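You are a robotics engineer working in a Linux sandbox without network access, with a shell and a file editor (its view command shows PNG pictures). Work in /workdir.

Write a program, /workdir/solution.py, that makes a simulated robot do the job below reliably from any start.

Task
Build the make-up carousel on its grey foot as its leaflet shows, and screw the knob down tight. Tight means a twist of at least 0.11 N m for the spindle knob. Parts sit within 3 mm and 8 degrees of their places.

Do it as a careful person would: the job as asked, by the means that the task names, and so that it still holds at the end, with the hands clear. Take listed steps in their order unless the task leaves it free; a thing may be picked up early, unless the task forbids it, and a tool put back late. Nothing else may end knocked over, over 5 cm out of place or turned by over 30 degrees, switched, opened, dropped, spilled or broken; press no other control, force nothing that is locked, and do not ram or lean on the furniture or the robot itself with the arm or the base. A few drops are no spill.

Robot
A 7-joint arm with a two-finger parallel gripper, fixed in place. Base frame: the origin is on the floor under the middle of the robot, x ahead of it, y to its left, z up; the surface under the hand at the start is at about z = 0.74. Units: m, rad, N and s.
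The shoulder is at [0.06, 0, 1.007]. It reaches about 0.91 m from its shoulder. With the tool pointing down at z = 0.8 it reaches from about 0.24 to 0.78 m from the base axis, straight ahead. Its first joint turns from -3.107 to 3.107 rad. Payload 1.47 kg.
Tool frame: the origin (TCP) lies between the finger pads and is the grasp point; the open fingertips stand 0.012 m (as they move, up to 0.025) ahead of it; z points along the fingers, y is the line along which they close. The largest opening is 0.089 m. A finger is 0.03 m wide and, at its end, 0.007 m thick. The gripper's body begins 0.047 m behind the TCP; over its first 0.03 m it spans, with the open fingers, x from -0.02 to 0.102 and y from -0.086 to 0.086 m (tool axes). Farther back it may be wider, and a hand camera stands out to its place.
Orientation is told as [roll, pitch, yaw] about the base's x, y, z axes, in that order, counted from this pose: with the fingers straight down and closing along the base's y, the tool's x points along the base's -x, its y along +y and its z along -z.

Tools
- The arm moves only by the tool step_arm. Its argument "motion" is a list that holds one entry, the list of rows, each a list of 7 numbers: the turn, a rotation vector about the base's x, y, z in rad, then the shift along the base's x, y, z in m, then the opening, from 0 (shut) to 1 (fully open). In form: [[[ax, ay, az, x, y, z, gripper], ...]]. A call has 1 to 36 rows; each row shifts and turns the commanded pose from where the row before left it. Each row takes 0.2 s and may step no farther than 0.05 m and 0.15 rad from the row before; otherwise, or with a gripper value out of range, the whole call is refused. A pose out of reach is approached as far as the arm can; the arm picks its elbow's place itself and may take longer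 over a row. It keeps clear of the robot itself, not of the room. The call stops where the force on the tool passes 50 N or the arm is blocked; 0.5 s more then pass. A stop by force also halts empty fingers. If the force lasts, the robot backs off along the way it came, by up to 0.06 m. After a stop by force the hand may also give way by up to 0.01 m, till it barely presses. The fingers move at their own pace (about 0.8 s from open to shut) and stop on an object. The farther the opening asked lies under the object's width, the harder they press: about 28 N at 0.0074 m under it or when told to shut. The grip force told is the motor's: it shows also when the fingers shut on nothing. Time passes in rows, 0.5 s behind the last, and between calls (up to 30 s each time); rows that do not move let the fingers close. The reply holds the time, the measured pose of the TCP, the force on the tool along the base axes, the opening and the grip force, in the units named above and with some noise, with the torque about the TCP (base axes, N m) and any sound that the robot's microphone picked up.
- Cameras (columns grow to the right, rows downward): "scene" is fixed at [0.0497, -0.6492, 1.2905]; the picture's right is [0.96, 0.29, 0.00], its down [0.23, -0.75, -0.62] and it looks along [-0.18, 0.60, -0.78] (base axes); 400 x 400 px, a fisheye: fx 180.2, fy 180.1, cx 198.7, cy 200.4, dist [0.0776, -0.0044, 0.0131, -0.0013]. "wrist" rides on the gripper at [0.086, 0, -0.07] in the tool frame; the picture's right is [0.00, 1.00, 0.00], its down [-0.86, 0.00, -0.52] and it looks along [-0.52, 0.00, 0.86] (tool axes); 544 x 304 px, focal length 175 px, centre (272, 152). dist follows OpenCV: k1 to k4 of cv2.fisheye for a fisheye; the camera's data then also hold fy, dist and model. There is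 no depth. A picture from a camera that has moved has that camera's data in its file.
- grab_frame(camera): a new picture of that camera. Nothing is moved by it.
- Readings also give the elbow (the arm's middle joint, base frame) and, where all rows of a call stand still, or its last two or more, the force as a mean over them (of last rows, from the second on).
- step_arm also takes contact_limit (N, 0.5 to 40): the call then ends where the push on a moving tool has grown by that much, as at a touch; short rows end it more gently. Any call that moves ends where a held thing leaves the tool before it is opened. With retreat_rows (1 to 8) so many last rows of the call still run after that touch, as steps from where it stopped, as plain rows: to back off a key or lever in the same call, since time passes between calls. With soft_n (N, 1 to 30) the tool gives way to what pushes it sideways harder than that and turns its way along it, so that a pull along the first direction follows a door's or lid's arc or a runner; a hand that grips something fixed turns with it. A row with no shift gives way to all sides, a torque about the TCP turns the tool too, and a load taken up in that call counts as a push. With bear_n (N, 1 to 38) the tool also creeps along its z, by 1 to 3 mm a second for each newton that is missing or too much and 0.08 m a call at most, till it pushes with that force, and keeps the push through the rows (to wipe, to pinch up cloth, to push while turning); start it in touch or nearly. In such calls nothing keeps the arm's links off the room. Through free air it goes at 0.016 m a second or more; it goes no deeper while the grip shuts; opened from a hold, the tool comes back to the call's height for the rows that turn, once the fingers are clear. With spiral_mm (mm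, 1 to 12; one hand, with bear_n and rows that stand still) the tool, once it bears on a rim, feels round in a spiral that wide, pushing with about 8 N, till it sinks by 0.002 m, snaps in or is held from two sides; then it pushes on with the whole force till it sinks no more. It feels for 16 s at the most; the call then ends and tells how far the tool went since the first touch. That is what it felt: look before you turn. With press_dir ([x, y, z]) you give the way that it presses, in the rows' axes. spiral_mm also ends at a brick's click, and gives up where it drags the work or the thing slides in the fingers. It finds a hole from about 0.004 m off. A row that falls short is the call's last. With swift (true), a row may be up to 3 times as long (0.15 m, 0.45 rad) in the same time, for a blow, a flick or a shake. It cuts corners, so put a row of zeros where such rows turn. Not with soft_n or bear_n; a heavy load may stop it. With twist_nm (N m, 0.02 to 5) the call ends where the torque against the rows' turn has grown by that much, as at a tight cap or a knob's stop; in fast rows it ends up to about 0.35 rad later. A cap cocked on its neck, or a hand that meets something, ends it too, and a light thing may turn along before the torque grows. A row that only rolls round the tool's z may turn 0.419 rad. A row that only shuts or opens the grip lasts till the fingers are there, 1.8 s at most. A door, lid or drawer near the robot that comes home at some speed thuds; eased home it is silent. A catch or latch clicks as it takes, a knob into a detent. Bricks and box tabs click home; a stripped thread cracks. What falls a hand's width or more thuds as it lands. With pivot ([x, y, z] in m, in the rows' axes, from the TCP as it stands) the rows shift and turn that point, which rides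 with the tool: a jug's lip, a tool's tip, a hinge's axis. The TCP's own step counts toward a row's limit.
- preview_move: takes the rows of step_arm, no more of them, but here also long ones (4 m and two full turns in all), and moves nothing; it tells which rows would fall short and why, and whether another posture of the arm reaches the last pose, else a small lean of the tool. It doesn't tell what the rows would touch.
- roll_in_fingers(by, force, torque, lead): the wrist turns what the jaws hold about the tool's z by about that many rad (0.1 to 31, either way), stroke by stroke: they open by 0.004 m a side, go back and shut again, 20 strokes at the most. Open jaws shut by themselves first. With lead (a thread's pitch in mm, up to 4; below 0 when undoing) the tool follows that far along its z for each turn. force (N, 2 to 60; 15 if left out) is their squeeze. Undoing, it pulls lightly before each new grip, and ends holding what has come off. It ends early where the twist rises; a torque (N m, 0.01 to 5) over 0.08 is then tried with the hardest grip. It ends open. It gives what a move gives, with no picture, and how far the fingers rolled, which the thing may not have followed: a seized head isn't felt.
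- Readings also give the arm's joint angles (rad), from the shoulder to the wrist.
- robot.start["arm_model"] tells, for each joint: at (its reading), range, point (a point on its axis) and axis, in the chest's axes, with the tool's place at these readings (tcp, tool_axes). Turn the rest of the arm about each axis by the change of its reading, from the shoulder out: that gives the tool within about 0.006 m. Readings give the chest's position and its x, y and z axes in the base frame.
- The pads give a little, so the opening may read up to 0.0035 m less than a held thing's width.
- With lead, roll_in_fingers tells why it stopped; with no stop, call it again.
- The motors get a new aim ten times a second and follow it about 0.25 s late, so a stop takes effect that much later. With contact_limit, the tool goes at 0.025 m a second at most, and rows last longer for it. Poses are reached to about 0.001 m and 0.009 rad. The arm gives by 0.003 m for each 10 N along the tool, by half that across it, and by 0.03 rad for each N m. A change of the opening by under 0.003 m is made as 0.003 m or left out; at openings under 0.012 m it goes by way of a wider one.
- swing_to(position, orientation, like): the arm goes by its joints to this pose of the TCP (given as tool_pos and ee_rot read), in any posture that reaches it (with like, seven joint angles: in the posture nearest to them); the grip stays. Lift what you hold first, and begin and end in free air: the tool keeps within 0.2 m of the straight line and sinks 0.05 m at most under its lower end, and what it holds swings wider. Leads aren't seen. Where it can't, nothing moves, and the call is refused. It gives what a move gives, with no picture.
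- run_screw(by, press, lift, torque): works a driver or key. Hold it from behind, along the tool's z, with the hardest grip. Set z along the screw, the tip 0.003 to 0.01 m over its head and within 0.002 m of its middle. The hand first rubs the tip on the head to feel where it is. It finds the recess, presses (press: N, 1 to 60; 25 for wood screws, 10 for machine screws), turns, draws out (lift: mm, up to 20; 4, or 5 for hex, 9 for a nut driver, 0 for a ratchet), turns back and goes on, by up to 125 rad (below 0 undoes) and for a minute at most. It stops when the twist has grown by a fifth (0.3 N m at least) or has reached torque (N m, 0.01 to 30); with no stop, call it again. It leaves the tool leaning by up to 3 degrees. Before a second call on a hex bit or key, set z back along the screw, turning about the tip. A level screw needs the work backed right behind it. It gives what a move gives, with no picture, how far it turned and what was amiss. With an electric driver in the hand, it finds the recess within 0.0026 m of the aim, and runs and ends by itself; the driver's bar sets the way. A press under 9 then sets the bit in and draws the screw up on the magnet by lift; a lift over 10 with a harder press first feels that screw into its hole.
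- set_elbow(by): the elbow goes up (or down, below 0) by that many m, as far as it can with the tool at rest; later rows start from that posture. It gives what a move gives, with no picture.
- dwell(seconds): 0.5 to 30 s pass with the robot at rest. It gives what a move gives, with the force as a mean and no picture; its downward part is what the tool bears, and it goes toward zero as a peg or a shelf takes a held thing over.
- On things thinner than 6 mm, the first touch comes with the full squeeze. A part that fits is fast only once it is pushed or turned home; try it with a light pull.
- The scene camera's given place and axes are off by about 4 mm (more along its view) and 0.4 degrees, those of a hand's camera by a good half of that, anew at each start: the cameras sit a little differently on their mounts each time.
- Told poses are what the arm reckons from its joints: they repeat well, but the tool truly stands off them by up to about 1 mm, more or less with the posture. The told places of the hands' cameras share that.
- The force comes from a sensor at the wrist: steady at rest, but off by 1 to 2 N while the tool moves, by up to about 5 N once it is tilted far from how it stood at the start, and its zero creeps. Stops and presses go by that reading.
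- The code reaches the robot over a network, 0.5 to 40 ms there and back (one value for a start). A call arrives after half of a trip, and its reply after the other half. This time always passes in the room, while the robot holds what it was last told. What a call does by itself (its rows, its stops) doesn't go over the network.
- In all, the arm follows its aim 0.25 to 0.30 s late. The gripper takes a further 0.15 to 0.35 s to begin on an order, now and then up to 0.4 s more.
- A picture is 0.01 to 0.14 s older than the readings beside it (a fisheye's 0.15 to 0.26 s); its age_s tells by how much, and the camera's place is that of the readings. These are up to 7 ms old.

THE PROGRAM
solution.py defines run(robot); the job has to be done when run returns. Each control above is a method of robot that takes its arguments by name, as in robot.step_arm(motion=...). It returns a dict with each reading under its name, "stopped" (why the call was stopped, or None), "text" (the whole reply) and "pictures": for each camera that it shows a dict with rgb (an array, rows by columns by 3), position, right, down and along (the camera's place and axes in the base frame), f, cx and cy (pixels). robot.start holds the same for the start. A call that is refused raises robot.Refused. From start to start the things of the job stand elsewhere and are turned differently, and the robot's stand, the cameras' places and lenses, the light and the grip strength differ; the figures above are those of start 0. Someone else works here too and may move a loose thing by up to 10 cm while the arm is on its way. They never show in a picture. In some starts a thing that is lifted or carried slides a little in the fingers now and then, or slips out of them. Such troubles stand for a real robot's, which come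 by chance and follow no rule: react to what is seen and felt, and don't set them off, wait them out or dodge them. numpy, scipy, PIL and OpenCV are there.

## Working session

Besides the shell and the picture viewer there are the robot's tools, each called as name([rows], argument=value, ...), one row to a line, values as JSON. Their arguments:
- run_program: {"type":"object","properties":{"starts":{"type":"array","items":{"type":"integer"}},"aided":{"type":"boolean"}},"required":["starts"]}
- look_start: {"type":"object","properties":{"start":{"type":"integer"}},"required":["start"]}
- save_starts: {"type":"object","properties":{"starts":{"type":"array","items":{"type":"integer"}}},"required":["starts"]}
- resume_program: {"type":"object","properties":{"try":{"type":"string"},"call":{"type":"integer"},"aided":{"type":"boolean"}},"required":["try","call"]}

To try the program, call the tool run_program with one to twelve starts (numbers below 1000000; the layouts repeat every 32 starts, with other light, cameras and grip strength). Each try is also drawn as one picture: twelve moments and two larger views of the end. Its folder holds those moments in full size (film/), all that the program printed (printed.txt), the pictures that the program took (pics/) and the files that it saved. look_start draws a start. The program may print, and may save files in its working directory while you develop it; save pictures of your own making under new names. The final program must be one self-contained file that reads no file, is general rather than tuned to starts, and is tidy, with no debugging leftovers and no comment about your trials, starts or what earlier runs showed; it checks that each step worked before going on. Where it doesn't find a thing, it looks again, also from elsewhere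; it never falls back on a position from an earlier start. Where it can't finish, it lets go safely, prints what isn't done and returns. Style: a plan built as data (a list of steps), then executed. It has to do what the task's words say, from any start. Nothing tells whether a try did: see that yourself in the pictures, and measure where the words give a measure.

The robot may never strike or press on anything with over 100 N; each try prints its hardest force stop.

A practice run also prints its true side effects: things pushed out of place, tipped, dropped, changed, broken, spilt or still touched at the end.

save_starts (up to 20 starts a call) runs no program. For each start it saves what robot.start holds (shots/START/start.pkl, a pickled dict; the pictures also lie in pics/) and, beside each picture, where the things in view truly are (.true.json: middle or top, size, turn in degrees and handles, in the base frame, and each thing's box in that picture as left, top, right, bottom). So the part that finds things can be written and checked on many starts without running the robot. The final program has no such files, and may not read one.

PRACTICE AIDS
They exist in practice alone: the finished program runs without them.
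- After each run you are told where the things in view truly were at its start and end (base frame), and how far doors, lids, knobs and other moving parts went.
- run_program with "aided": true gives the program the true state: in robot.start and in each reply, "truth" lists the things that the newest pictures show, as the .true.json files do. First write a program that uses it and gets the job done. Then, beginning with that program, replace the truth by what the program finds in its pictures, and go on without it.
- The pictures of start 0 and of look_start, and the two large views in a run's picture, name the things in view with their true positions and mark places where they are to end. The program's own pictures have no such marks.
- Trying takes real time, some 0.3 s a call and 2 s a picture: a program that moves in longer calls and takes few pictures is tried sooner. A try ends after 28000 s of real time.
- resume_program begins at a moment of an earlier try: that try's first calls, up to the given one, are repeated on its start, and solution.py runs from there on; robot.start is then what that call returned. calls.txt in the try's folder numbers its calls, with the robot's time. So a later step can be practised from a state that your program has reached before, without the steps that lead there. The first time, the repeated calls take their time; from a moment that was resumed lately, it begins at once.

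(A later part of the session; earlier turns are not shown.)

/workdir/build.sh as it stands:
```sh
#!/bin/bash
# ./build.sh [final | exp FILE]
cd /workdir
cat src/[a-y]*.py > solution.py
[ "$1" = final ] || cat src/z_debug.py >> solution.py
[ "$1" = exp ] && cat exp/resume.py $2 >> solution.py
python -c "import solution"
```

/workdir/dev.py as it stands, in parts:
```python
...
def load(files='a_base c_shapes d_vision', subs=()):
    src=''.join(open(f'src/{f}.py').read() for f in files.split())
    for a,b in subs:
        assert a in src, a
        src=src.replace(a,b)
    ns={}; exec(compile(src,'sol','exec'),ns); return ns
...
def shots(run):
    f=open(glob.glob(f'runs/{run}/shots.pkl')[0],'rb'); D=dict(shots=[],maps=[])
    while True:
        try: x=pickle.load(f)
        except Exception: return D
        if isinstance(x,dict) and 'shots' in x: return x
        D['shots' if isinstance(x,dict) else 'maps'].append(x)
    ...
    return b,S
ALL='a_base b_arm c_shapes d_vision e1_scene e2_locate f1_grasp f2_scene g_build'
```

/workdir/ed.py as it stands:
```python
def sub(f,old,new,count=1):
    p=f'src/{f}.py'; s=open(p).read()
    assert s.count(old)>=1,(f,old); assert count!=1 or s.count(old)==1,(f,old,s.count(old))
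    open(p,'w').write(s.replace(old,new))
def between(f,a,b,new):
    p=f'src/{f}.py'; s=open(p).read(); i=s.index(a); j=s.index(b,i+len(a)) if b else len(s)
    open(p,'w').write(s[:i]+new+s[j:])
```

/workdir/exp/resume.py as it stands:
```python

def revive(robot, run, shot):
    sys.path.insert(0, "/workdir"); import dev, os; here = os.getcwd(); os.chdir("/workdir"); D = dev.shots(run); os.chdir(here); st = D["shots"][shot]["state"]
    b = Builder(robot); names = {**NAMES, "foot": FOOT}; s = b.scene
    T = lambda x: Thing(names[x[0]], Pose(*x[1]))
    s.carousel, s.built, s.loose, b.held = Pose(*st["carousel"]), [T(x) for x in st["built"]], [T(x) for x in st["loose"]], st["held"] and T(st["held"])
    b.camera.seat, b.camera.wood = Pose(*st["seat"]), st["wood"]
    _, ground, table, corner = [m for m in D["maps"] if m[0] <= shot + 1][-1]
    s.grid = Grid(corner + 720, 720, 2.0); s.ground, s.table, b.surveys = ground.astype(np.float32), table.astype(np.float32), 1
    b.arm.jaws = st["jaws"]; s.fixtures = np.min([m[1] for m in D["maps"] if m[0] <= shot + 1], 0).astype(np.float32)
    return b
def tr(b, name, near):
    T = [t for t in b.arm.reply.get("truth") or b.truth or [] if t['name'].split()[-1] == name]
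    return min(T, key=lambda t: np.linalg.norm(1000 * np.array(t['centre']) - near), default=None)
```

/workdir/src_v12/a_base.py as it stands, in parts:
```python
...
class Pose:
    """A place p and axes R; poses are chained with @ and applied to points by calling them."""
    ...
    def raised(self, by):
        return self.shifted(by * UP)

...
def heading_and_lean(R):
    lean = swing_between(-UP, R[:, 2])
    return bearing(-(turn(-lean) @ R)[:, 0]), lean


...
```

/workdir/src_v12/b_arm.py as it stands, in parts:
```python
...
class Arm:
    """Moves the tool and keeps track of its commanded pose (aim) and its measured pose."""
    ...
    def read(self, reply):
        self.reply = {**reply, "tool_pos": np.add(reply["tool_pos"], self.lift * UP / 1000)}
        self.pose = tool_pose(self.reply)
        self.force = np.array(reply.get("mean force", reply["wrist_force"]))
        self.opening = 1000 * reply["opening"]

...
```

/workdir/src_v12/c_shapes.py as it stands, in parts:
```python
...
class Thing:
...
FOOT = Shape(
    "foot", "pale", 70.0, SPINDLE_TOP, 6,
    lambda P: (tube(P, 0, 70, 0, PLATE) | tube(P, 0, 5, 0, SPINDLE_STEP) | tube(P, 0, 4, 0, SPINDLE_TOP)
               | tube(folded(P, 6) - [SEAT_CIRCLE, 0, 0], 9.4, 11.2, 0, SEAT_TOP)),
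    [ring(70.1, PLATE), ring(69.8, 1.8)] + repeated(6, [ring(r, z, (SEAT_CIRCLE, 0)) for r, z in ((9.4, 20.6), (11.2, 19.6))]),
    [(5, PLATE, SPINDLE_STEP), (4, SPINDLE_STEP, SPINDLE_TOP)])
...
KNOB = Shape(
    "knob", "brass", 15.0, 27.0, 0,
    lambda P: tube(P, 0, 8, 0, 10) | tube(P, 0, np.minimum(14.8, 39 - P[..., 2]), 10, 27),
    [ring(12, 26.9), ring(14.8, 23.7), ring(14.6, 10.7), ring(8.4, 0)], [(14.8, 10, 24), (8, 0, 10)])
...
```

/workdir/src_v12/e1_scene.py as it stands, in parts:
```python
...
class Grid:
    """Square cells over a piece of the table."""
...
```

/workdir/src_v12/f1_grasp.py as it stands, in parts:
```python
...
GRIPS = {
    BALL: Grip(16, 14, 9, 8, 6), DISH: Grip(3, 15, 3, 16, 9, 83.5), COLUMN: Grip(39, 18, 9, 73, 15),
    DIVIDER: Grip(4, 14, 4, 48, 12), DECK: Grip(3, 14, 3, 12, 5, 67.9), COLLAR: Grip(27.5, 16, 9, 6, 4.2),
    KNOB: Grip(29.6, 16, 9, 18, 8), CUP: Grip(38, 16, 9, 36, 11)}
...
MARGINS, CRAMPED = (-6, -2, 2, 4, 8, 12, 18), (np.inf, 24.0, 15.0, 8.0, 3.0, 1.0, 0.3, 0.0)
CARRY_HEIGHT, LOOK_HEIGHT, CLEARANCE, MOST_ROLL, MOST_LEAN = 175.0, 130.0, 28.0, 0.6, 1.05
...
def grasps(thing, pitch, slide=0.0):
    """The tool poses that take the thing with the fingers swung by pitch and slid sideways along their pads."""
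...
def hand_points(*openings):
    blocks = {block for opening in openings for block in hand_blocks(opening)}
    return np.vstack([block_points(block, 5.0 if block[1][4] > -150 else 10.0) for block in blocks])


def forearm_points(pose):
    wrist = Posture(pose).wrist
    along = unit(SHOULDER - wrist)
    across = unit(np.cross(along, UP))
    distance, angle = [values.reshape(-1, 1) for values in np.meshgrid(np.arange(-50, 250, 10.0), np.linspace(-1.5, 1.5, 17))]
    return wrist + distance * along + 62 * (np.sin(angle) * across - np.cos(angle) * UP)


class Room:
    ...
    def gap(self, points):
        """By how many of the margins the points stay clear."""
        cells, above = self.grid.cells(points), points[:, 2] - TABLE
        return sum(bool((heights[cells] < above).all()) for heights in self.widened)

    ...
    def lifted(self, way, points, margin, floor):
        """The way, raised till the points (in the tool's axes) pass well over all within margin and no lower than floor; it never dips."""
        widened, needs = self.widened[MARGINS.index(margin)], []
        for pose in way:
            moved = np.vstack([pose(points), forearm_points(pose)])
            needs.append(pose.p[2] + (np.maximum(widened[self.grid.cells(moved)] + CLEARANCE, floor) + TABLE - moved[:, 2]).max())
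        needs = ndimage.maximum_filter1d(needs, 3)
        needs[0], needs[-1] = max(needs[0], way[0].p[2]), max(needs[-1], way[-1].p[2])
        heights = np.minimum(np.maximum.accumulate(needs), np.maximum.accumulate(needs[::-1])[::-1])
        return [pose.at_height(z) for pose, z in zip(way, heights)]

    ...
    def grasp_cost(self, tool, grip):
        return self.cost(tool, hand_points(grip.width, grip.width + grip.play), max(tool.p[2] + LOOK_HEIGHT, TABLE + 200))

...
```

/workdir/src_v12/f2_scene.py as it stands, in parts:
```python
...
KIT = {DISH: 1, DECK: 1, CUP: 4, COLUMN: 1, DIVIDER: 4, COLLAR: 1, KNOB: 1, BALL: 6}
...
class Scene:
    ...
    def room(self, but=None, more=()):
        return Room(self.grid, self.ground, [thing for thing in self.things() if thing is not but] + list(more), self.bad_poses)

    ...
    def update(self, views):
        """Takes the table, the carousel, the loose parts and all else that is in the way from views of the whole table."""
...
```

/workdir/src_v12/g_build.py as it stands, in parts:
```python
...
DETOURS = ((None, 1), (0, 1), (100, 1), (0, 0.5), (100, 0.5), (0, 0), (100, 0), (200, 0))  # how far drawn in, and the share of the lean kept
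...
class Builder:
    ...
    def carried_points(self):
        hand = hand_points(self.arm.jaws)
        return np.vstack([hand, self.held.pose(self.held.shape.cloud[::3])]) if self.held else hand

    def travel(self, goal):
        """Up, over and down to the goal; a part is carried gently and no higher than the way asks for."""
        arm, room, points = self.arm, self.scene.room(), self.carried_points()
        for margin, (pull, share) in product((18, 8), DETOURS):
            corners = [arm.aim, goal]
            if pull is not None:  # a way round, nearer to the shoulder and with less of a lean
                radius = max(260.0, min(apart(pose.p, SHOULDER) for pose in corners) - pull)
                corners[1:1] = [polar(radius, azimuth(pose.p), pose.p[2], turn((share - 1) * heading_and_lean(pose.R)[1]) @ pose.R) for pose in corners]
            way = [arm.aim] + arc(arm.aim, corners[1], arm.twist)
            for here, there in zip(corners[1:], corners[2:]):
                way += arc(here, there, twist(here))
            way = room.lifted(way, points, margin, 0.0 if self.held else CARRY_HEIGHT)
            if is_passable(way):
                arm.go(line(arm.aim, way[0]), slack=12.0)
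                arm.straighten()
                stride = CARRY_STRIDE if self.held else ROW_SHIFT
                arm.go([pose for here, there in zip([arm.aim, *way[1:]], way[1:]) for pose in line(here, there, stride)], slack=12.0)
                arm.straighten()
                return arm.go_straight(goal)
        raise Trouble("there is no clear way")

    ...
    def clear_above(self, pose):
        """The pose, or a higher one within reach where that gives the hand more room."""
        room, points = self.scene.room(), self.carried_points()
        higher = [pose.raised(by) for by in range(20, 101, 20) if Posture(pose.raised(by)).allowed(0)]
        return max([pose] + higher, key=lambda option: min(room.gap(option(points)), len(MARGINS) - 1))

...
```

View /workdir/v/a.png

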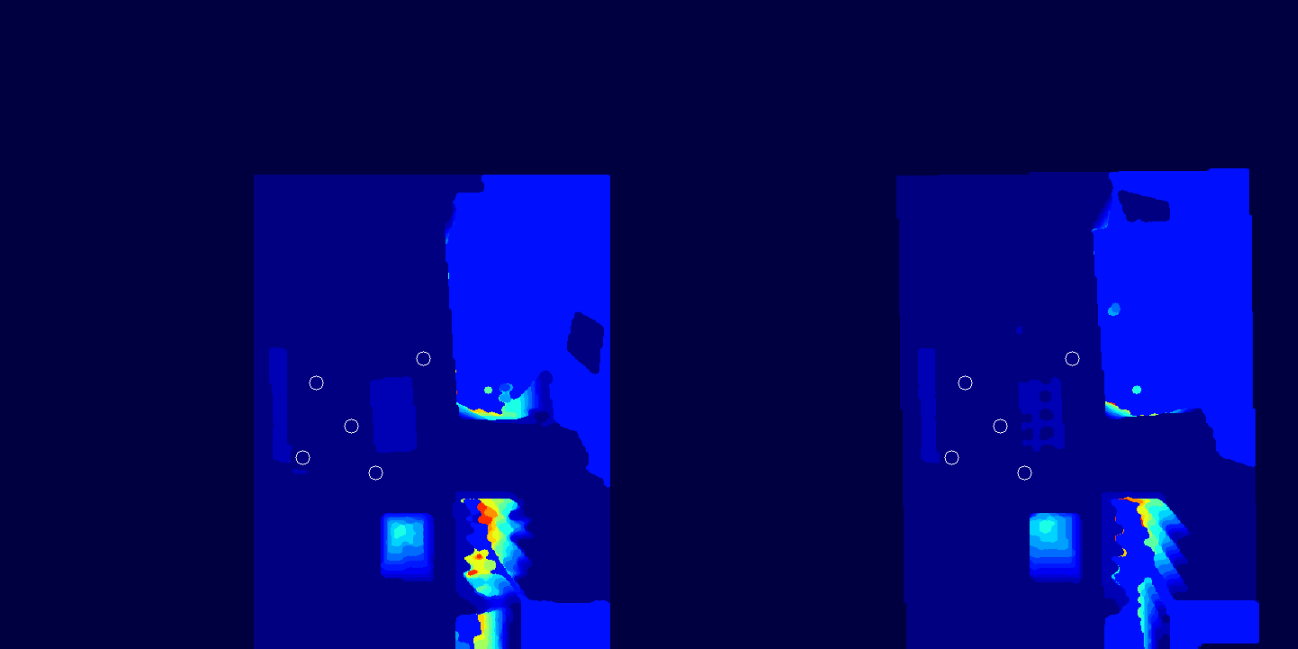

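```bash
cd /workdir && cat > t90.py <<'E'
import dev,sys,numpy as np,cv2
ns=dev.load(dev.ALL); globals().update({k:v for k,v in ns.items() if not k.startswith('__')})
np.set_printoptions(suppress=True,precision=1,linewidth=200)
N={s.name:s for s in [*KIT,FOOT]}
class Done(Exception): pass
def builder(D,k):
    S=D['shots']; st=S[k]['state']; m=[m for m in D['maps'] if m[0]<=k+1][-1]
    b=Builder.__new__(Builder); b.held=None; s=b.scene=Scene()
    s.grid=Grid(m[3]+720,720,2.0); s.ground=s.fixtures=np.float32(m[1]); s.table=np.float32(m[2])
    s.carousel=Pose(*st['carousel']); s.built=[Thing(N[n],Pose(*p)) for n,p in st['built']]; s.loose=[Thing(N[n],Pose(*p)) for n,p in st['loose']]
    a=b.arm=Arm.__new__(Arm); a.lift=0; a.read(S[k]['reply']); a.aim=a.pose; a.jaws=st['jaws']
    def go(*x,**y): raise Done
    a.go=go
    return b
def can(b,goal):
    try: b.travel(goal)
    except Done: return True
    except Trouble: return False
if __name__=='__main__':
    D=dev.shots(sys.argv[1]); b=builder(D,int(sys.argv[2])); s=b.scene
    knob=[t for t in s.loose if t.shape is KNOB][0]; room=s.room(knob); g=GRIPS[KNOB]; b.arm.jaws=g.width+g.play
    for tool in grasps(knob,0.0):
        c=room.grasp_cost(tool,g); goal=b.clear_above(tool.raised(130))
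        print(round(np.degrees(heading_and_lean(tool.R)[0])),round(c,1),'gap',room.gap(tool(hand_points(g.width,g.width+g.play))),s.room().gap(goal(b.carried_points())),s.room().gap(forearm_points(goal)),goal.p,can(b,goal) if c<np.inf else '')
E
python t90.py 074_start1239 90
```

```text
-90 inf gap 0 0 7 [632.1 386.  904.7] 
-75 inf gap 0 0 7 [632.1 386.  904.7] 
-60 inf gap 0 0 7 [632.1 386.  904.7] 
-45 25.8 gap 1 2 7 [632.1 386.  904.7] False
-30 16.8 gap 2 3 7 [632.1 386.  904.7] True
-15 9.8 gap 3 3 7 [632.1 386.  904.7] False
0 4.9 gap 4 4 7 [632.1 386.  904.7] False
15 5.5 gap 4 4 7 [632.1 386.  904.7] False
30 inf gap 3 3 7 [632.1 386.  904.7] 
45 18.0 gap 2 4 7 [632.1 386.  924.7] False
60 17.2 gap 2 2 7 [632.1 386.  904.7] False
75 inf gap 0 0 7 [632.1 386.  904.7] 
90 inf gap 0 0 7 [632.1 386.  904.7] 
105 inf gap 0 0 7 [632.1 386.  904.7] 
120 inf gap 0 0 7 [632.1 386.  904.7] 
135 inf gap 0 0 7 [632.1 386.  904.7] 
150 inf gap 0 0 7 [632.1 386.  904.7] 
165 inf gap 0 0 7 [632.1 386.  904.7] 
-180 inf gap 0 0 7 [632.1 386.  904.7] 
-165 inf gap 0 0 7 [632.1 386.  904.7] 
-150 inf gap 0 0 7 [632.1 386.  904.7] 
-135 inf gap 0 0 7 [632.1 386.  904.7] 
-120 inf gap 0 0 7 [632.1 386.  904.7] 
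-105 inf gap 0 0 7 [632.1 386.  904.7] 
```

```bash
cd /workdir && python - <<'E'
from ed import *
sub('f1_grasp','''        widened, needs = self.widened[MARGINS.index(margin)], []
''','''        low_things = np.minimum(self.widened[MARGINS.index(8)], CARRY_HEIGHT)  # these always get a wide berth
        widened, needs = np.maximum(self.widened[MARGINS.index(margin)], low_things), []
''')
sub('g_build','product((18, 8), DETOURS)','product((18, 8, 4, 2, -2), DETOURS)')
E
python t90.py 074_start1239 90 | grep -v inf; grep -n "STEP deck" -A62 runs/074_start1227/log.txt | cut -c1-190 | grep -v "carousel \[" | head -60
```

```text
-45 25.8 gap 1 2 7 [632.1 386.  904.7] True
-30 16.8 gap 2 3 7 [632.1 386.  904.7] True
-15 9.8 gap 3 3 7 [632.1 386.  904.7] True
0 4.9 gap 4 4 7 [632.1 386.  904.7] True
15 5.5 gap 4 4 7 [632.1 386.  904.7] True
45 18.0 gap 2 4 7 [632.1 386.  924.7] True
60 17.2 gap 2 2 7 [632.1 386.  904.7] True
139:[759 #94 c484] STEP deck onto the column
140-[766 #95 c488] sight deck [256.69 766.38 740.  ] r[-0.0, -0.0, 0.742] 0.44 | err [-0.3  0.4 -0. ] mytilt 0 yaw -0 tilt 0
141-[768 #96 c490] sight deck [256.78 766.37 740.  ] r[-0.0, -0.0, 0.742] 0.56 | err [-0.2  0.4  0. ] mytilt 0 yaw -0 tilt 0
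142-[773 #97 c494] gripped deck [-11.54  69.44  32.51] r[2.706, 1.115, 0.575] | err [ 1.7 -2.3 -2. ] mytilt 0 yaw -3 tilt 2
143-[775 #97 c495] seat cost 0.06
144-[782 #98 c499] hold deck [-11.54  69.44  32.51] r[2.706, 1.115, 0.575] 3.50 0.27 0.25 | err [ 0.4 -2.2 -3.3] mytilt 0 yaw -4 tilt 2
146-[786 #99 c502] hold deck [-11.54  69.44  32.51] r[2.706, 1.115, 0.575] 3.50 0.28 0.25 | err [ 0.3 -2.6 -2.7] mytilt 0 yaw -3 tilt 2
147-[791 #99 c505]   level 26 True 26.40 [-0.01 -0.06  0.01] [0.11, 0.01, 0.0]
148-[793 #99 c507]   level 24 True 24.00 [-0.02 -0.02 -0.03] [0.1, 0.01, -0.01]
149-[796 #99 c509]   level 20 True 20.40 [-0.07 -0.07  0.17] [0.11, -0.01, -0.02]
150-[799 #99 c511]   level -1.00 True 0.10 [-0.51  0.1   2.85] [-0.05, -0.12, -0.02]
151-[799 #99 c511] lowered 0.10
153-[806 #100 c517] UNSEATED deck 1  | err [-0.  -4.2 -4. ] mytilt 0 yaw -4 tilt 12
154-[832 #103 c530] UNSEATED deck 3  | err [-0.  -4.2 -4. ] mytilt 0 yaw -4 tilt 12
155-[832 #103 c530] TROUBLE the deck is not in its seat || []
156-[853 #106 c544] UNSEATED deck 3  | err [-0.  -4.2 -4. ] mytilt 0 yaw -4 tilt 12
158-[940 #118 c582] sight deck [328.35 533.8  859.62] r[-0.142, 0.092, 1.885] 0.34 | err [-0.1 -1.1 -1.5] mytilt 8 yaw 0 tilt 12
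159-[942 #119 c584] sight deck [330.57 531.96 859.62] r[-0.143, 0.091, 1.898] 0.26 | err [ 2.1 -3.  -1.5] mytilt 8 yaw 1 tilt 12
160-[942 #119 c584] TROUBLE the deck is not where it was || []
161-[966 #122 c598] UNSEATED deck 3  | err [-0.1 -4.2 -4. ] mytilt 0 yaw -4 tilt 12
162-   refused swing_to [-0.13  0.33  1.07] it found no way there; nothing moved
164-[1058 #134 c637] sight deck [328.18 533.12 859.79] r[-0.14, 0.096, 1.86] 0.36 | err [-0.2 -1.8 -1.3] mytilt 8 yaw -1 tilt 12
165-[1060 #135 c639] sight deck [328.35 534.57 859.79] r[-0.14, 0.096, 1.857] 0.17 | err [-0.  -0.3 -1.3] mytilt 8 yaw -1 tilt 12
166-[1060 #135 c639] TROUBLE the deck is not where it was || []
167-[1082 #138 c653] UNSEATED deck 3  | err [-0.4 -4.1 -4. ] mytilt 0 yaw -4 tilt 12
168-   refused swing_to [-0.15  0.31  1.07] it found no way there; nothing moved
170-[1176 #150 c691] sight deck [328.11 534.43 859.79] r[-0.144, 0.098, 1.871] 0.43 | err [-0.3 -0.4 -1.3] mytilt 9 yaw -1 tilt 12
171-[1178 #151 c693] sight deck [328.28 534.51 859.79] r[-0.144, 0.099, 1.87] 0.26 | err [-0.1 -0.4 -1.3] mytilt 9 yaw -1 tilt 12
172-[1184 #152 c697] gripped deck [ -3.19 -68.65  31.72] r[-3.1, 0.359, -0.225] | err [-1.9 -1.3 -1.3] mytilt 9 yaw -2 tilt 13
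173-[1203 #152 c704] set down deck [644. 128. 740.] r[0.0, 0.0, 0.262] | err [ 316. -407. -121.] mytilt 0 yaw -4 tilt 13
174-[1209 #153 c709] sight deck [644.   126.64 740.  ] r[-0.0, 0.0, 0.286] 0.54 | err [-0.  -0.4 -0. ] mytilt 0 yaw 0 tilt 0
175-[1211 #154 c711] sight deck [644.02 126.73 740.  ] r[0.0, 0.0, 0.287] 0.67 | err [ 0.  -0.3 -0. ] mytilt 0 yaw 0 tilt 0
176-[1216 #155 c715] gripped deck [ -0.4  -66.92  31.99] r[3.113, -0.423, -0.003] | err [ 0.3 -0.4  0. ] mytilt 0 yaw -0 tilt 0
177-[1217 #155 c716] seat cost 0.08
178-[1230 #156 c722] hold deck [ -0.4  -66.92  31.99] r[3.113, -0.423, -0.003] -1.00 0.33 0.33 | err [0.7 0.5 0.4] mytilt 0 yaw 0 tilt 1
180-[1234 #157 c725] hold deck [ -0.4  -66.92  31.99] r[3.113, -0.423, -0.003] -1.00 0.34 0.34 | err [0.5 0.1 1. ] mytilt 0 yaw 0 tilt 1
181-[1239 #157 c728]   level 26 True 25.70 [-0.02 -0.09 -0.06] [-0.03, -0.12, -0.01]
182-[1241 #157 c730]   level 24 True 23.90 [ 0.06  0.03 -0.06] [-0.06, -0.09, -0.02]
183-[1243 #157 c732]   level 20 True 20.00 [-0.01 -0.01 -0.1 ] [-0.05, -0.1, -0.03]
184-[1247 #157 c734]   level -1.00 True -0.30 [0.09 0.07 1.78] [-0.05, -0.01, -0.03]
185-[1247 #157 c734] lowered -0.30
187-[1254 #158 c740] STEP collar over the spindle
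188-[1264 #159 c744] sight collar [707.15 332.39 740.  ] r[-0.0, 0.0, 0.0] 0.52 | err [ 0.1  0.4 -0. ] mytilt 0 yaw 0 tilt 0
189-[1266 #160 c746] sight collar [707.52 332.2  740.  ] r[0.0, 0.0, 0.0] 0.48 | err [ 0.5  0.2 -0. ] mytilt 0 yaw 0 tilt 0
190-[1272 #160 c750] seat cost 1.10
191-[1283 #161 c754] hold collar [12.62 -0.   28.09] r[-0.71, -2.639, 0.151] 0.50 0.24 0.24 | err [-0.6  0.3 -0.1] mytilt 0 yaw 0 tilt 0
193-[1287 #162 c757] hold collar [12.62 -0.   28.09] r[-0.71, -2.639, 0.151] 1.00 0.25 0.25 | err [0.2 0.  0.1] mytilt 0 yaw 0 tilt 0
194-[1293 #162 c760]   level 14 True 14.80 [-0.03  0.02  0.1 ] [-0.13, -0.15, 0.05]
195-[1296 #162 c762]   level -1.00 True -0.60 [ 0.19 -0.09  0.18] [-0.11, -0.1, 0.04]
196-[1296 #162 c762] lowered -0.60
198-[1303 #163 c768] STEP knob onto the spindle
199-[1312 #164 c773] sight knob [431.29 459.15 740.  ] r[0.0, 0.0, -0.0] 0.27 | err [-0.7  0.2  0.5] mytilt 0 yaw 0 tilt 0
200-[1314 #165 c775] sight knob [431.33 459.55 740.  ] r[-0.0, -0.0, -0.0] 0.39 | err [-0.7  0.6  0.5] mytilt 0 yaw 0 tilt 0
201-[1322 #165 c779] seat cost 0.01
```

```bash
cd /workdir && ./build.sh && rm -rf src_v12 && cp -r src src_v12
```

```text
(no output)
```

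run_program(starts=[1239,1006,1186,1045,1025,1055,1091,1194,1102,1077,1217,1063], aided=true)

```text
start 1239: the program ran to its end; ended at 1280 s after 696 calls; force stops 0; side effects: none; picture: runs/075_start1239/film.png
truly, at the start (base frame, m): carousel foot middle [0.415, 0.465, 0.812], turned 88.0 degrees; turntable dish middle [0.388, 0.67, 0.752], turned -3.0 degrees; grooved column middle [0.388, 0.081, 0.785], turned 114.0 degrees; dish divider middle [0.56, 0.319, 0.775], turned -175.0 degrees; dish divider middle [0.563, 0.279, 0.775], turned -175.0 degrees; dish divider middle [0.567, 0.239, 0.775], turned -175.0 degrees; dish divider middle [0.57, 0.199, 0.775], turned -175.0 degrees; cup deck middle [0.572, 0.638, 0.748], turned -94.0 degrees; brush cup middle [0.395, 0.329, 0.762], turned -88.0 degrees; brush cup middle [0.471, 0.233, 0.762], turned -21.0 degrees; brush cup middle [0.363, 0.163, 0.762], turned -3.0 degrees; brush cup middle [0.525, 0.129, 0.762], turned 34.0 degrees; bearing ball middle [0.476, 0.363, 0.748], turned 145.0 degrees; bearing ball middle [0.265, 0.464, 0.748], turned 102.0 degrees; bearing ball middle [0.54, 0.418, 0.748], turned 157.0 degrees; spindle collar middle [0.418, 0.153, 0.745], turned 7.0 degrees
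truly, at the end (base frame, m): turntable dish middle [0.414, 0.465, 0.78], turned -19.0 degrees; dish divider middle [0.414, 0.51, 0.802], turned 91.0 degrees; dish divider middle [0.368, 0.465, 0.802], turned -180.0 degrees; cup deck middle [0.414, 0.465, 0.865], turned 0.0 degrees; brush cup middle [0.445, 0.496, 0.864], turned 30.0 degrees; brush cup middle [0.383, 0.496, 0.864], turned 85.0 degrees; brush cup middle [0.446, 0.434, 0.864], turned -43.0 degrees; brush cup middle [0.384, 0.434, 0.864], turned 79.0 degrees; spindle collar middle [0.415, 0.465, 0.868], turned 7.0 degrees; spindle knob middle [0.415, 0.465, 0.888], turned 94.0 degrees; ball block middle [0.31, 0.28, 0.746], turned -90.0 degrees; divider block middle [0.565, 0.259, 0.748], turned -85.0 degrees; carousel leaflet middle [0.786, 0.469, 0.873], turned -85.0 degrees
the knob is tight at 0.17 N m

start 1006: the program ran to its end; ended at 1376 s after 772 calls; force stops 0; side effects: none; picture: runs/075_start1006/film.png
truly, at the start (base frame, m): carousel foot middle [0.379, -0.156, 0.812], turned 87.0 degrees; turntable dish middle [0.307, 0.046, 0.752], turned -89.0 degrees; grooved column middle [0.386, -0.291, 0.785], turned -23.0 degrees; dish divider middle [0.482, -0.309, 0.775], turned -169.0 degrees; dish divider middle [0.49, -0.348, 0.775], turned -169.0 degrees; dish divider middle [0.498, -0.387, 0.775], turned -169.0 degrees; dish divider middle [0.505, -0.426, 0.775], turned -169.0 degrees; cup deck middle [0.533, 0.046, 0.748], turned -92.0 degrees; brush cup middle [0.323, -0.472, 0.762], turned -165.0 degrees; brush cup middle [0.343, -0.385, 0.762], turned -52.0 degrees; brush cup middle [0.617, -0.417, 0.762], turned 105.0 degrees; bearing ball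 middle [0.523, -0.079, 0.748], turned 138.0 degrees; bearing ball middle [0.485, -0.079, 0.748], turned 165.0 degrees; bearing ball middle [0.502, -0.169, 0.748], turned -146.0 degrees; bearing ball middle [0.288, -0.528, 0.748], turned -93.0 degrees; bearing ball middle [0.416, -0.603, 0.748], turned 91.0 degrees
truly, at the end (base frame, m): turntable dish middle [0.394, -0.103, 0.78], turned -116.0 degrees; dish divider middle [0.431, -0.076, 0.802], turned 35.0 degrees; dish divider middle [0.42, -0.14, 0.802], turned -53.0 degrees; dish divider middle [0.356, -0.128, 0.802], turned -145.0 degrees; cup deck middle [0.394, -0.102, 0.865], turned -145.0 degrees; brush cup middle [0.402, -0.059, 0.864], turned -26.0 degrees; brush cup middle [0.386, -0.146, 0.864], turned -78.0 degrees; brush cup middle [0.437, -0.11, 0.864], turned 129.0 degrees; brush cup middle [0.35, -0.095, 0.864], turned -106.0 degrees; spindle collar middle [0.394, -0.102, 0.868], turned 164.0 degrees; spindle knob middle [0.393, -0.102, 0.888], turned -122.0 degrees; carousel leaflet middle [0.745, -0.13, 0.873], turned -95.0 degrees; divider block middle [0.494, -0.368, 0.748], turned -79.0 degrees; ball block middle [0.26, -0.37, 0.746], turned -90.0 degrees
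the knob is tight at 0.17 N m

start 1186: the program ran to its end; ended at 1307 s after 688 calls; force stops 0; side effects: none; picture: runs/075_start1186/film.png
truly, at the start (base frame, m): carousel foot middle [0.521, 0.416, 0.812], turned -86.0 degrees; turntable dish middle [0.414, 0.611, 0.752], turned -93.0 degrees; grooved column middle [0.47, 0.104, 0.785], turned -179.0 degrees; dish divider middle [0.615, 0.295, 0.775], turned 174.0 degrees; dish divider middle [0.611, 0.255, 0.775], turned 174.0 degrees; dish divider middle [0.606, 0.215, 0.775], turned 174.0 degrees; dish divider middle [0.602, 0.175, 0.775], turned 174.0 degrees; cup deck middle [0.641, 0.607, 0.748], turned -178.0 degrees; brush cup middle [0.535, 0.038, 0.762], turned -159.0 degrees; brush cup middle [0.721, 0.085, 0.762], turned -66.0 degrees; brush cup middle [0.45, 0.291, 0.762], turned -66.0 degrees; brush cup middle [0.423, 0.174, 0.762], turned -159.0 degrees; bearing ball middle [0.524, 0.145, 0.748], turned -48.0 degrees; bearing ball middle [0.506, 0.253, 0.748], turned -23.0 degrees; bearing ball middle [0.411, 0.227, 0.748], turned -41.0 degrees; bearing ball middle [0.35, 0.043, 0.748], turned 90.0 degrees
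truly, at the end (base frame, m): turntable dish middle [0.521, 0.416, 0.78], turned -88.0 degrees; dish divider middle [0.519, 0.462, 0.802], turned 93.0 degrees; dish divider middle [0.567, 0.419, 0.802], turned 4.0 degrees; cup deck middle [0.522, 0.416, 0.865], turned 94.0 degrees; brush cup middle [0.493, 0.383, 0.864], turned -110.0 degrees; brush cup middle [0.554, 0.387, 0.864], turned 0.0 degrees; brush cup middle [0.551, 0.449, 0.864], turned 56.0 degrees; brush cup middle [0.488, 0.445, 0.864], turned 137.0 degrees; spindle collar middle [0.521, 0.417, 0.868], turned 77.0 degrees; spindle knob middle [0.521, 0.416, 0.888], turned 29.0 degrees; divider block middle [0.608, 0.235, 0.748], turned -96.0 degrees; ball block middle [0.36, 0.23, 0.746], turned -90.0 degrees; carousel leaflet middle [0.848, 0.357, 0.873], turned -94.0 degrees
the knob is tight at 0.19 N m

start 1045: the program ran to its end; ended at 1463 s after 792 calls; force stops 0; side effects: none; picture: runs/075_start1045/film.png
truly, at the start (base frame, m): carousel foot middle [0.39, -0.131, 0.812], turned -89.0 degrees; turntable dish middle [0.321, 0.084, 0.752], turned -87.0 degrees; grooved column middle [0.259, -0.089, 0.785], turned 70.0 degrees; dish divider middle [0.523, -0.259, 0.775], turned -176.0 degrees; dish divider middle [0.527, -0.299, 0.775], turned -176.0 degrees; dish divider middle [0.53, -0.339, 0.775], turned -176.0 degrees; dish divider middle [0.533, -0.379, 0.775], turned -176.0 degrees; cup deck middle [0.521, 0.068, 0.748], turned -30.0 degrees; brush cup middle [0.266, -0.534, 0.762], turned -130.0 degrees; brush cup middle [0.329, -0.407, 0.762], turned -48.0 degrees; brush cup middle [0.559, -0.502, 0.762], turned -33.0 degrees; brush cup middle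 [0.427, -0.469, 0.762], turned 93.0 degrees; bearing ball middle [0.342, -0.319, 0.748], turned 12.0 degrees; bearing ball middle [0.426, -0.38, 0.748], turned -150.0 degrees; bearing ball middle [0.327, -0.249, 0.748], turned -10.0 degrees; bearing ball middle [0.383, -0.4, 0.748], turned 21.0 degrees
truly, at the end (base frame, m): carousel foot middle [0.39, -0.13, 0.812], turned -88.0 degrees; turntable dish middle [0.39, -0.13, 0.78], turned -115.0 degrees; grooved column middle [0.39, -0.131, 0.817], turned 112.0 degrees; dish divider middle [0.432, -0.114, 0.802], turned 21.0 degrees; dish divider middle [0.406, -0.173, 0.802], turned -69.0 degrees; dish divider middle [0.373, -0.088, 0.802], turned 110.0 degrees; dish divider middle [0.348, -0.147, 0.802], turned -159.0 degrees; cup deck middle [0.389, -0.13, 0.865], turned -69.0 degrees; brush cup middle [0.372, -0.171, 0.864], turned -154.0 degrees; brush cup middle [0.408, -0.09, 0.864], turned 77.0 degrees; brush cup middle [0.43, -0.148, 0.864], turned -15.0 degrees; brush cup middle [0.349, -0.112, 0.864], turned 132.0 degrees; spindle collar middle [0.39, -0.13, 0.868], turned -43.0 degrees; spindle knob middle [0.39, -0.13, 0.888], turned 43.0 degrees; ball block middle [0.26, -0.32, 0.746], turned -90.0 degrees; divider block middle [0.528, -0.319, 0.748], turned -86.0 degrees
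truly, parts that move: light switch rocker turns from -7 (shut) to 7 (open) degrees: 7 at the start, 7 to 7 on the way, 7 at the end
the knob is tight at 0.20 N m

start 1025: the program ran to its end; ended at 1218 s after 647 calls; force stops 0; side effects: none; picture: runs/075_start1025/film.png
truly, at the start (base frame, m): carousel foot middle [0.476, -0.125, 0.812], turned 177.0 degrees; turntable dish middle [0.329, 0.084, 0.752], turned -96.0 degrees; grooved column middle [0.332, -0.39, 0.785], turned 163.0 degrees; dish divider middle [0.515, -0.285, 0.775], turned -180.0 degrees; dish divider middle [0.515, -0.325, 0.775], turned -180.0 degrees; dish divider middle [0.515, -0.365, 0.775], turned -180.0 degrees; dish divider middle [0.515, -0.405, 0.775], turned -180.0 degrees; cup deck middle [0.538, 0.072, 0.748], turned -89.0 degrees; brush cup middle [0.325, -0.071, 0.762], turned 3.0 degrees; brush cup middle [0.342, -0.301, 0.762], turned -125.0 degrees; brush cup middle [0.42, -0.324, 0.762], turned 84.0 degrees; brush cup middle [0.285, -0.575, 0.762], turned 122.0 degrees; bearing ball middle [0.212, -0.342, 0.748], turned -31.0 degrees; bearing ball middle [0.313, -0.117, 0.748], turned 133.0 degrees; bearing ball middle [0.362, -0.134, 0.748], turned -63.0 degrees; bearing ball middle [0.423, -0.227, 0.748], turned -90.0 degrees
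truly, at the end (base frame, m): turntable dish middle [0.476, -0.125, 0.78], turned -114.0 degrees; grooved column middle [0.477, -0.125, 0.817], turned -146.0 degrees; dish divider middle [0.515, -0.1, 0.802], turned 31.0 degrees; dish divider middle [0.501, -0.164, 0.802], turned -58.0 degrees; dish divider middle [0.439, -0.149, 0.802], turned -148.0 degrees; cup deck middle [0.476, -0.125, 0.865], turned -148.0 degrees; brush cup middle [0.52, -0.134, 0.864], turned -41.0 degrees; brush cup middle [0.486, -0.083, 0.864], turned -1.0 degrees; brush cup middle [0.433, -0.115, 0.864], turned 132.0 degrees; brush cup middle [0.467, -0.168, 0.864], turned 107.0 degrees; spindle collar middle [0.476, -0.124, 0.868], turned -170.0 degrees; spindle knob middle [0.477, -0.125, 0.888], turned -23.0 degrees; carousel leaflet middle [0.744, -0.122, 0.873], turned -96.0 degrees; divider block middle [0.515, -0.344, 0.748], turned -90.0 degrees; ball block middle [0.26, -0.32, 0.746], turned -90.0 degrees
the knob is tight at 0.18 N m

start 1055: the program ran to its end; ended at 1296 s after 696 calls; force stops 0; side effects: none; picture: runs/075_start1055/film.png
truly, at the start (base frame, m): carousel foot middle [0.28, 0.47, 0.812], turned 0.0 degrees; turntable dish middle [0.077, 0.344, 0.752], turned -95.0 degrees; grooved column middle [0.717, 0.477, 0.785], turned 169.0 degrees; dish divider middle [0.442, 0.567, 0.775], turned -91.0 degrees; dish divider middle [0.482, 0.566, 0.775], turned -91.0 degrees; dish divider middle [0.522, 0.565, 0.775], turned -91.0 degrees; dish divider middle [0.562, 0.564, 0.775], turned -91.0 degrees; cup deck middle [0.109, 0.554, 0.748], turned 4.0 degrees; brush cup middle [0.53, 0.468, 0.762], turned -29.0 degrees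; brush cup middle [0.287, 0.293, 0.762], turned 79.0 degrees; brush cup middle [0.608, 0.663, 0.762], turned 178.0 degrees; brush cup middle [0.648, 0.541, 0.762], turned 2.0 degrees; bearing ball middle [0.49, 0.396, 0.748], turned -59.0 degrees; bearing ball middle [0.418, 0.373, 0.748], turned 114.0 degrees; bearing ball middle [0.44, 0.424, 0.748], turned -45.0 degrees; spindle collar middle [0.431, 0.476, 0.745], turned -148.0 degrees
truly, at the end (base frame, m): turntable dish middle [0.28, 0.471, 0.78], turned -110.0 degrees; dish divider middle [0.263, 0.514, 0.802], turned 112.0 degrees; dish divider middle [0.323, 0.488, 0.802], turned 22.0 degrees; dish divider middle [0.238, 0.454, 0.802], turned -159.0 degrees; cup deck middle [0.281, 0.471, 0.865], turned 23.0 degrees; brush cup middle [0.241, 0.487, 0.864], turned 87.0 degrees; brush cup middle [0.264, 0.43, 0.864], turned 105.0 degrees; brush cup middle [0.297, 0.511, 0.864], turned -83.0 degrees; brush cup middle [0.322, 0.454, 0.864], turned -60.0 degrees; spindle collar middle [0.28, 0.471, 0.868], turned -129.0 degrees; spindle knob middle [0.28, 0.47, 0.888], turned -99.0 degrees; divider block middle [0.501, 0.565, 0.748], turned -2.0 degrees; carousel leaflet middle [0.198, 0.792, 0.873], turned -15.0 degrees; ball block middle [0.47, 0.31, 0.746], turned 0.0 degrees
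the knob is tight at 0.18 N m

start 1091: the program ran to its end; ended at 1364 s after 760 calls; force stops 0; side effects: none; picture: runs/075_start1091/film.png
truly, at the start (base frame, m): carousel foot middle [0.166, 0.51, 0.812], turned 162.0 degrees; turntable dish middle [-0.05, 0.376, 0.752], turned -10.0 degrees; grooved column middle [0.138, 0.366, 0.785], turned -105.0 degrees; dish divider middle [0.351, 0.583, 0.775], turned -103.0 degrees; dish divider middle [0.39, 0.575, 0.775], turned -103.0 degrees; dish divider middle [0.429, 0.566, 0.775], turned -103.0 degrees; dish divider middle [0.468, 0.557, 0.775], turned -103.0 degrees; cup deck middle [-0.038, 0.568, 0.748], turned 2.0 degrees; brush cup middle [0.107, 0.292, 0.762], turned -110.0 degrees; brush cup middle [0.619, 0.402, 0.762], turned -56.0 degrees; brush cup middle [0.271, 0.373, 0.762], turned -145.0 degrees; brush cup middle [0.577, 0.478, 0.762], turned 114.0 degrees; bearing ball middle [0.456, 0.365, 0.748], turned 161.0 degrees; bearing ball middle [0.294, 0.494, 0.748], turned -37.0 degrees; bearing ball middle [0.487, 0.416, 0.748], turned -83.0 degrees; bearing ball middle [0.301, 0.448, 0.748], turned 1.0 degrees
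truly, at the end (base frame, m): carousel foot middle [0.112, 0.526, 0.812], turned 161.0 degrees; turntable dish middle [0.113, 0.526, 0.78], turned 107.0 degrees; grooved column middle [0.113, 0.526, 0.817], turned -49.0 degrees; dish divider middle [0.147, 0.556, 0.802], turned 41.0 degrees; dish divider middle [0.142, 0.491, 0.802], turned -49.0 degrees; dish divider middle [0.078, 0.496, 0.802], turned -138.0 degrees; cup deck middle [0.112, 0.526, 0.865], turned -139.0 degrees; brush cup middle [0.116, 0.57, 0.864], turned 69.0 degrees; brush cup middle [0.109, 0.482, 0.864], turned -100.0 degrees; brush cup middle [0.069, 0.529, 0.864], turned -5.0 degrees; brush cup middle [0.157, 0.523, 0.864], turned -96.0 degrees; spindle collar middle [0.112, 0.526, 0.868], turned -102.0 degrees; spindle knob middle [0.112, 0.526, 0.888], turned -42.0 degrees; carousel leaflet middle [0.213, 0.782, 0.873], turned 8.0 degrees; divider block middle [0.41, 0.57, 0.748], turned -12.0 degrees
the knob is tight at 0.19 N m

start 1194: the program ran to its end; ended at 1344 s after 737 calls; force stops 0; side effects: none; picture: runs/075_start1194/film.png
truly, at the start (base frame, m): carousel foot middle [0.165, 0.544, 0.812], turned -75.0 degrees; turntable dish middle [-0.022, 0.442, 0.752], turned 0.0 degrees; grooved column middle [0.426, 0.494, 0.785], turned -29.0 degrees; dish divider middle [0.342, 0.633, 0.775], turned -92.0 degrees; dish divider middle [0.382, 0.632, 0.775], turned -92.0 degrees; dish divider middle [0.422, 0.63, 0.775], turned -92.0 degrees; dish divider middle [0.462, 0.629, 0.775], turned -92.0 degrees; cup deck middle [-0.033, 0.635, 0.748], turned -3.0 degrees; brush cup middle [0.147, 0.41, 0.762], turned 1.0 degrees; brush cup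 middle [0.526, 0.682, 0.762], turned 46.0 degrees; brush cup middle [0.291, 0.477, 0.762], turned 168.0 degrees; brush cup middle [0.226, 0.666, 0.762], turned -100.0 degrees; bearing ball middle [0.307, 0.551, 0.748], turned 104.0 degrees; bearing ball middle [0.413, 0.42, 0.748], turned 69.0 degrees; bearing ball middle [0.465, 0.43, 0.748], turned -77.0 degrees; bearing ball middle [0.221, 0.422, 0.748], turned 5.0 degrees
truly, at the end (base frame, m): turntable dish middle [0.165, 0.545, 0.78], turned -15.0 degrees; dish divider middle [0.135, 0.58, 0.802], turned 130.0 degrees; dish divider middle [0.2, 0.574, 0.802], turned 40.0 degrees; cup deck middle [0.165, 0.545, 0.865], turned -48.0 degrees; brush cup middle [0.209, 0.542, 0.864], turned 152.0 degrees; brush cup middle [0.167, 0.589, 0.864], turned 78.0 degrees; brush cup middle [0.162, 0.501, 0.864], turned -123.0 degrees; brush cup middle [0.121, 0.547, 0.864], turned -30.0 degrees; spindle collar middle [0.165, 0.544, 0.868], turned 102.0 degrees; spindle knob middle [0.165, 0.544, 0.888], turned 159.0 degrees; carousel leaflet middle [0.141, 0.856, 0.873], turned -8.0 degrees; divider block middle [0.402, 0.631, 0.748], turned -2.0 degrees; ball block middle [0.37, 0.36, 0.746], turned 0.0 degrees
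the knob is tight at 0.38 N m

start 1102: the program ran to its end; ended at 1456 s after 789 calls; force stops 0; side effects: none; picture: runs/075_start1102/film.png
truly, at the start (base frame, m): carousel foot middle [0.379, -0.156, 0.812], turned 87.0 degrees; turntable dish middle [0.307, 0.046, 0.752], turned -89.0 degrees; grooved column middle [0.386, -0.291, 0.785], turned -23.0 degrees; dish divider middle [0.482, -0.309, 0.775], turned -169.0 degrees; dish divider middle [0.49, -0.348, 0.775], turned -169.0 degrees; dish divider middle [0.498, -0.387, 0.775], turned -169.0 degrees; dish divider middle [0.505, -0.427, 0.775], turned -169.0 degrees; cup deck middle [0.533, 0.046, 0.748], turned -92.0 degrees; brush cup middle [0.323, -0.472, 0.762], turned -166.0 degrees; brush cup middle [0.343, -0.385, 0.762], turned -52.0 degrees; brush cup middle [0.617, -0.417, 0.762], turned 105.0 degrees; brush cup middle [0.279, -0.598, 0.762], turned -170.0 degrees; bearing ball middle [0.523, -0.08, 0.748], turned 138.0 degrees; bearing ball middle [0.485, -0.079, 0.748], turned 165.0 degrees; bearing ball middle [0.502, -0.169, 0.748], turned -146.0 degrees; bearing ball middle [0.415, -0.603, 0.748], turned 91.0 degrees
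truly, at the end (base frame, m): carousel foot middle [0.379, -0.156, 0.812], turned 88.0 degrees; turntable dish middle [0.379, -0.157, 0.78], turned -137.0 degrees; grooved column middle [0.379, -0.156, 0.817], turned 18.0 degrees; dish divider middle [0.423, -0.143, 0.802], turned 16.0 degrees; dish divider middle [0.393, -0.201, 0.802], turned -74.0 degrees; dish divider middle [0.336, -0.17, 0.802], turned -163.0 degrees; cup deck middle [0.379, -0.157, 0.865], turned -163.0 degrees; brush cup middle [0.4, -0.118, 0.864], turned -49.0 degrees; brush cup middle [0.341, -0.136, 0.864], turned -25.0 degrees; brush cup middle [0.418, -0.178, 0.864], turned 112.0 degrees; brush cup middle [0.358, -0.196, 0.864], turned 163.0 degrees; spindle collar middle [0.38, -0.156, 0.868], turned 87.0 degrees; spindle knob middle [0.379, -0.156, 0.888], turned -155.0 degrees; divider block middle [0.494, -0.368, 0.748], turned -79.0 degrees; ball block middle [0.26, -0.37, 0.746], turned -90.0 degrees; carousel leaflet middle [0.745, -0.13, 0.873], turned -95.0 degrees
the knob is tight at 0.18 N m

start 1077: the program ran to its end; ended at 1581 s after 872 calls; force stops 0; side effects: none; picture: runs/075_start1077/film.png
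truly, at the start (base frame, m): carousel foot middle [0.39, -0.131, 0.812], turned -89.0 degrees; turntable dish middle [0.321, 0.084, 0.752], turned -87.0 degrees; grooved column middle [0.259, -0.089, 0.785], turned 70.0 degrees; dish divider middle [0.523, -0.259, 0.775], turned -176.0 degrees; dish divider middle [0.527, -0.299, 0.775], turned -176.0 degrees; dish divider middle [0.53, -0.339, 0.775], turned -176.0 degrees; dish divider middle [0.533, -0.379, 0.775], turned -176.0 degrees; cup deck middle [0.521, 0.068, 0.748], turned -30.0 degrees; brush cup middle [0.266, -0.534, 0.762], turned -130.0 degrees; brush cup middle [0.329, -0.407, 0.762], turned -48.0 degrees; brush cup middle [0.559, -0.502, 0.762], turned -33.0 degrees; brush cup middle [0.427, -0.469, 0.762], turned 93.0 degrees; spindle knob middle [0.513, -0.064, 0.753], turned 46.0 degrees; ball block middle [0.26, -0.32, 0.746], turned -90.0 degrees
truly, at the end (base frame, m): turntable dish middle [0.39, -0.131, 0.78], turned -107.0 degrees; dish divider middle [0.433, -0.115, 0.802], turned 19.0 degrees; dish divider middle [0.405, -0.173, 0.802], turned -71.0 degrees; dish divider middle [0.375, -0.087, 0.802], turned 109.0 degrees; cup deck middle [0.39, -0.13, 0.865], turned -70.0 degrees; brush cup middle [0.35, -0.111, 0.864], turned -65.0 degrees; brush cup middle [0.409, -0.09, 0.864], turned 81.0 degrees; brush cup middle [0.43, -0.149, 0.864], turned 153.0 degrees; brush cup middle [0.371, -0.17, 0.864], turned 40.0 degrees; spindle collar middle [0.39, -0.13, 0.868], turned 178.0 degrees; spindle knob middle [0.39, -0.13, 0.888], turned 41.0 degrees; ball block middle [0.26, -0.32, 0.746], turned -90.0 degrees; divider block middle [0.528, -0.318, 0.748], turned -86.0 degrees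; carousel leaflet middle [0.709, -0.275, 0.873], turned -93.0 degrees
truly, parts that move: light switch rocker turns from -7 (shut) to 7 (open) degrees: 7 at the start, 7 to 7 on the way, 7 at the end
the knob is tight at 0.19 N m

start 1217: the program ran to its end; ended at 1262 s after 669 calls; force stops 0; side effects: none; picture: runs/075_start1217/film.png
truly, at the start (base frame, m): carousel foot middle [0.476, -0.125, 0.812], turned 177.0 degrees; turntable dish middle [0.329, 0.084, 0.752], turned -96.0 degrees; grooved column middle [0.332, -0.39, 0.785], turned 163.0 degrees; dish divider middle [0.515, -0.285, 0.775], turned -180.0 degrees; dish divider middle [0.515, -0.325, 0.775], turned -180.0 degrees; dish divider middle [0.515, -0.365, 0.775], turned -180.0 degrees; dish divider middle [0.515, -0.405, 0.775], turned -180.0 degrees; cup deck middle [0.538, 0.072, 0.748], turned -89.0 degrees; brush cup middle [0.325, -0.071, 0.762], turned 3.0 degrees; brush cup middle [0.342, -0.301, 0.762], turned -125.0 degrees; brush cup middle [0.42, -0.324, 0.762], turned 84.0 degrees; brush cup middle [0.285, -0.575, 0.762], turned 122.0 degrees; bearing ball middle [0.313, -0.117, 0.748], turned 133.0 degrees; bearing ball middle [0.362, -0.134, 0.748], turned -63.0 degrees; bearing ball middle [0.423, -0.227, 0.748], turned -90.0 degrees; bearing ball middle [0.568, -0.229, 0.748], turned -122.0 degrees
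truly, at the end (base frame, m): carousel foot middle [0.477, -0.125, 0.812], turned 177.0 degrees; turntable dish middle [0.477, -0.125, 0.78], turned -148.0 degrees; grooved column middle [0.477, -0.125, 0.817], turned -160.0 degrees; dish divider middle [0.519, -0.109, 0.802], turned 20.0 degrees; dish divider middle [0.493, -0.168, 0.802], turned -69.0 degrees; dish divider middle [0.461, -0.083, 0.802], turned 110.0 degrees; dish divider middle [0.435, -0.141, 0.802], turned -159.0 degrees; cup deck middle [0.476, -0.125, 0.865], turned -70.0 degrees; brush cup middle [0.516, -0.143, 0.864], turned -53.0 degrees; brush cup middle [0.495, -0.085, 0.864], turned -13.0 degrees; brush cup middle [0.436, -0.106, 0.864], turned 119.0 degrees; brush cup middle [0.457, -0.165, 0.864], turned -98.0 degrees; spindle collar middle [0.477, -0.125, 0.868], turned -166.0 degrees; spindle knob middle [0.477, -0.125, 0.888], turned -24.0 degrees; carousel leaflet middle [0.744, -0.122, 0.873], turned -96.0 degrees; divider block middle [0.515, -0.345, 0.748], turned -90.0 degrees
the knob is tight at 0.17 N m

start 1063: the program ran to its end; ended at 1417 s after 778 calls; force stops 0; side effects: none; picture: runs/075_start1063/film.png
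truly, at the start (base frame, m): carousel foot middle [0.218, 0.432, 0.812], turned 74.0 degrees; turntable dish middle [0.021, 0.353, 0.752], turned 0.0 degrees; grooved column middle [0.613, 0.51, 0.785], turned -50.0 degrees; dish divider middle [0.381, 0.549, 0.775], turned -87.0 degrees; dish divider middle [0.421, 0.551, 0.775], turned -87.0 degrees; dish divider middle [0.461, 0.553, 0.775], turned -87.0 degrees; dish divider middle [0.501, 0.556, 0.775], turned -87.0 degrees; cup deck middle [0.02, 0.545, 0.748], turned 7.0 degrees; brush cup middle [0.473, 0.435, 0.762], turned 80.0 degrees; brush cup middle [0.241, 0.567, 0.762], turned 128.0 degrees; brush cup middle [0.577, 0.607, 0.762], turned -51.0 degrees; brush cup middle [0.642, 0.327, 0.762], turned 97.0 degrees; bearing ball middle [0.193, 0.626, 0.748], turned -152.0 degrees; bearing ball middle [0.35, 0.445, 0.748], turned 108.0 degrees; bearing ball middle [0.393, 0.432, 0.748], turned -101.0 degrees; spindle collar middle [0.486, 0.367, 0.745], turned 34.0 degrees
truly, at the end (base frame, m): turntable dish middle [0.218, 0.433, 0.78], turned 90.0 degrees; dish divider middle [0.2, 0.475, 0.802], turned 112.0 degrees; dish divider middle [0.261, 0.451, 0.802], turned 23.0 degrees; cup deck middle [0.218, 0.433, 0.865], turned 24.0 degrees; brush cup middle [0.177, 0.449, 0.864], turned 24.0 degrees; brush cup middle [0.259, 0.417, 0.864], turned 75.0 degrees; brush cup middle [0.235, 0.473, 0.864], turned -29.0 degrees; brush cup middle [0.202, 0.391, 0.864], turned 138.0 degrees; spindle collar middle [0.218, 0.432, 0.868], turned 41.0 degrees; spindle knob middle [0.218, 0.432, 0.888], turned -88.0 degrees; ball block middle [0.42, 0.31, 0.746], turned 0.0 degrees; divider block middle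 [0.44, 0.552, 0.748], turned 3.0 degrees; carousel leaflet middle [0.273, 0.796, 0.873], turned -13.0 degrees
the knob is tight at 0.19 N m
```

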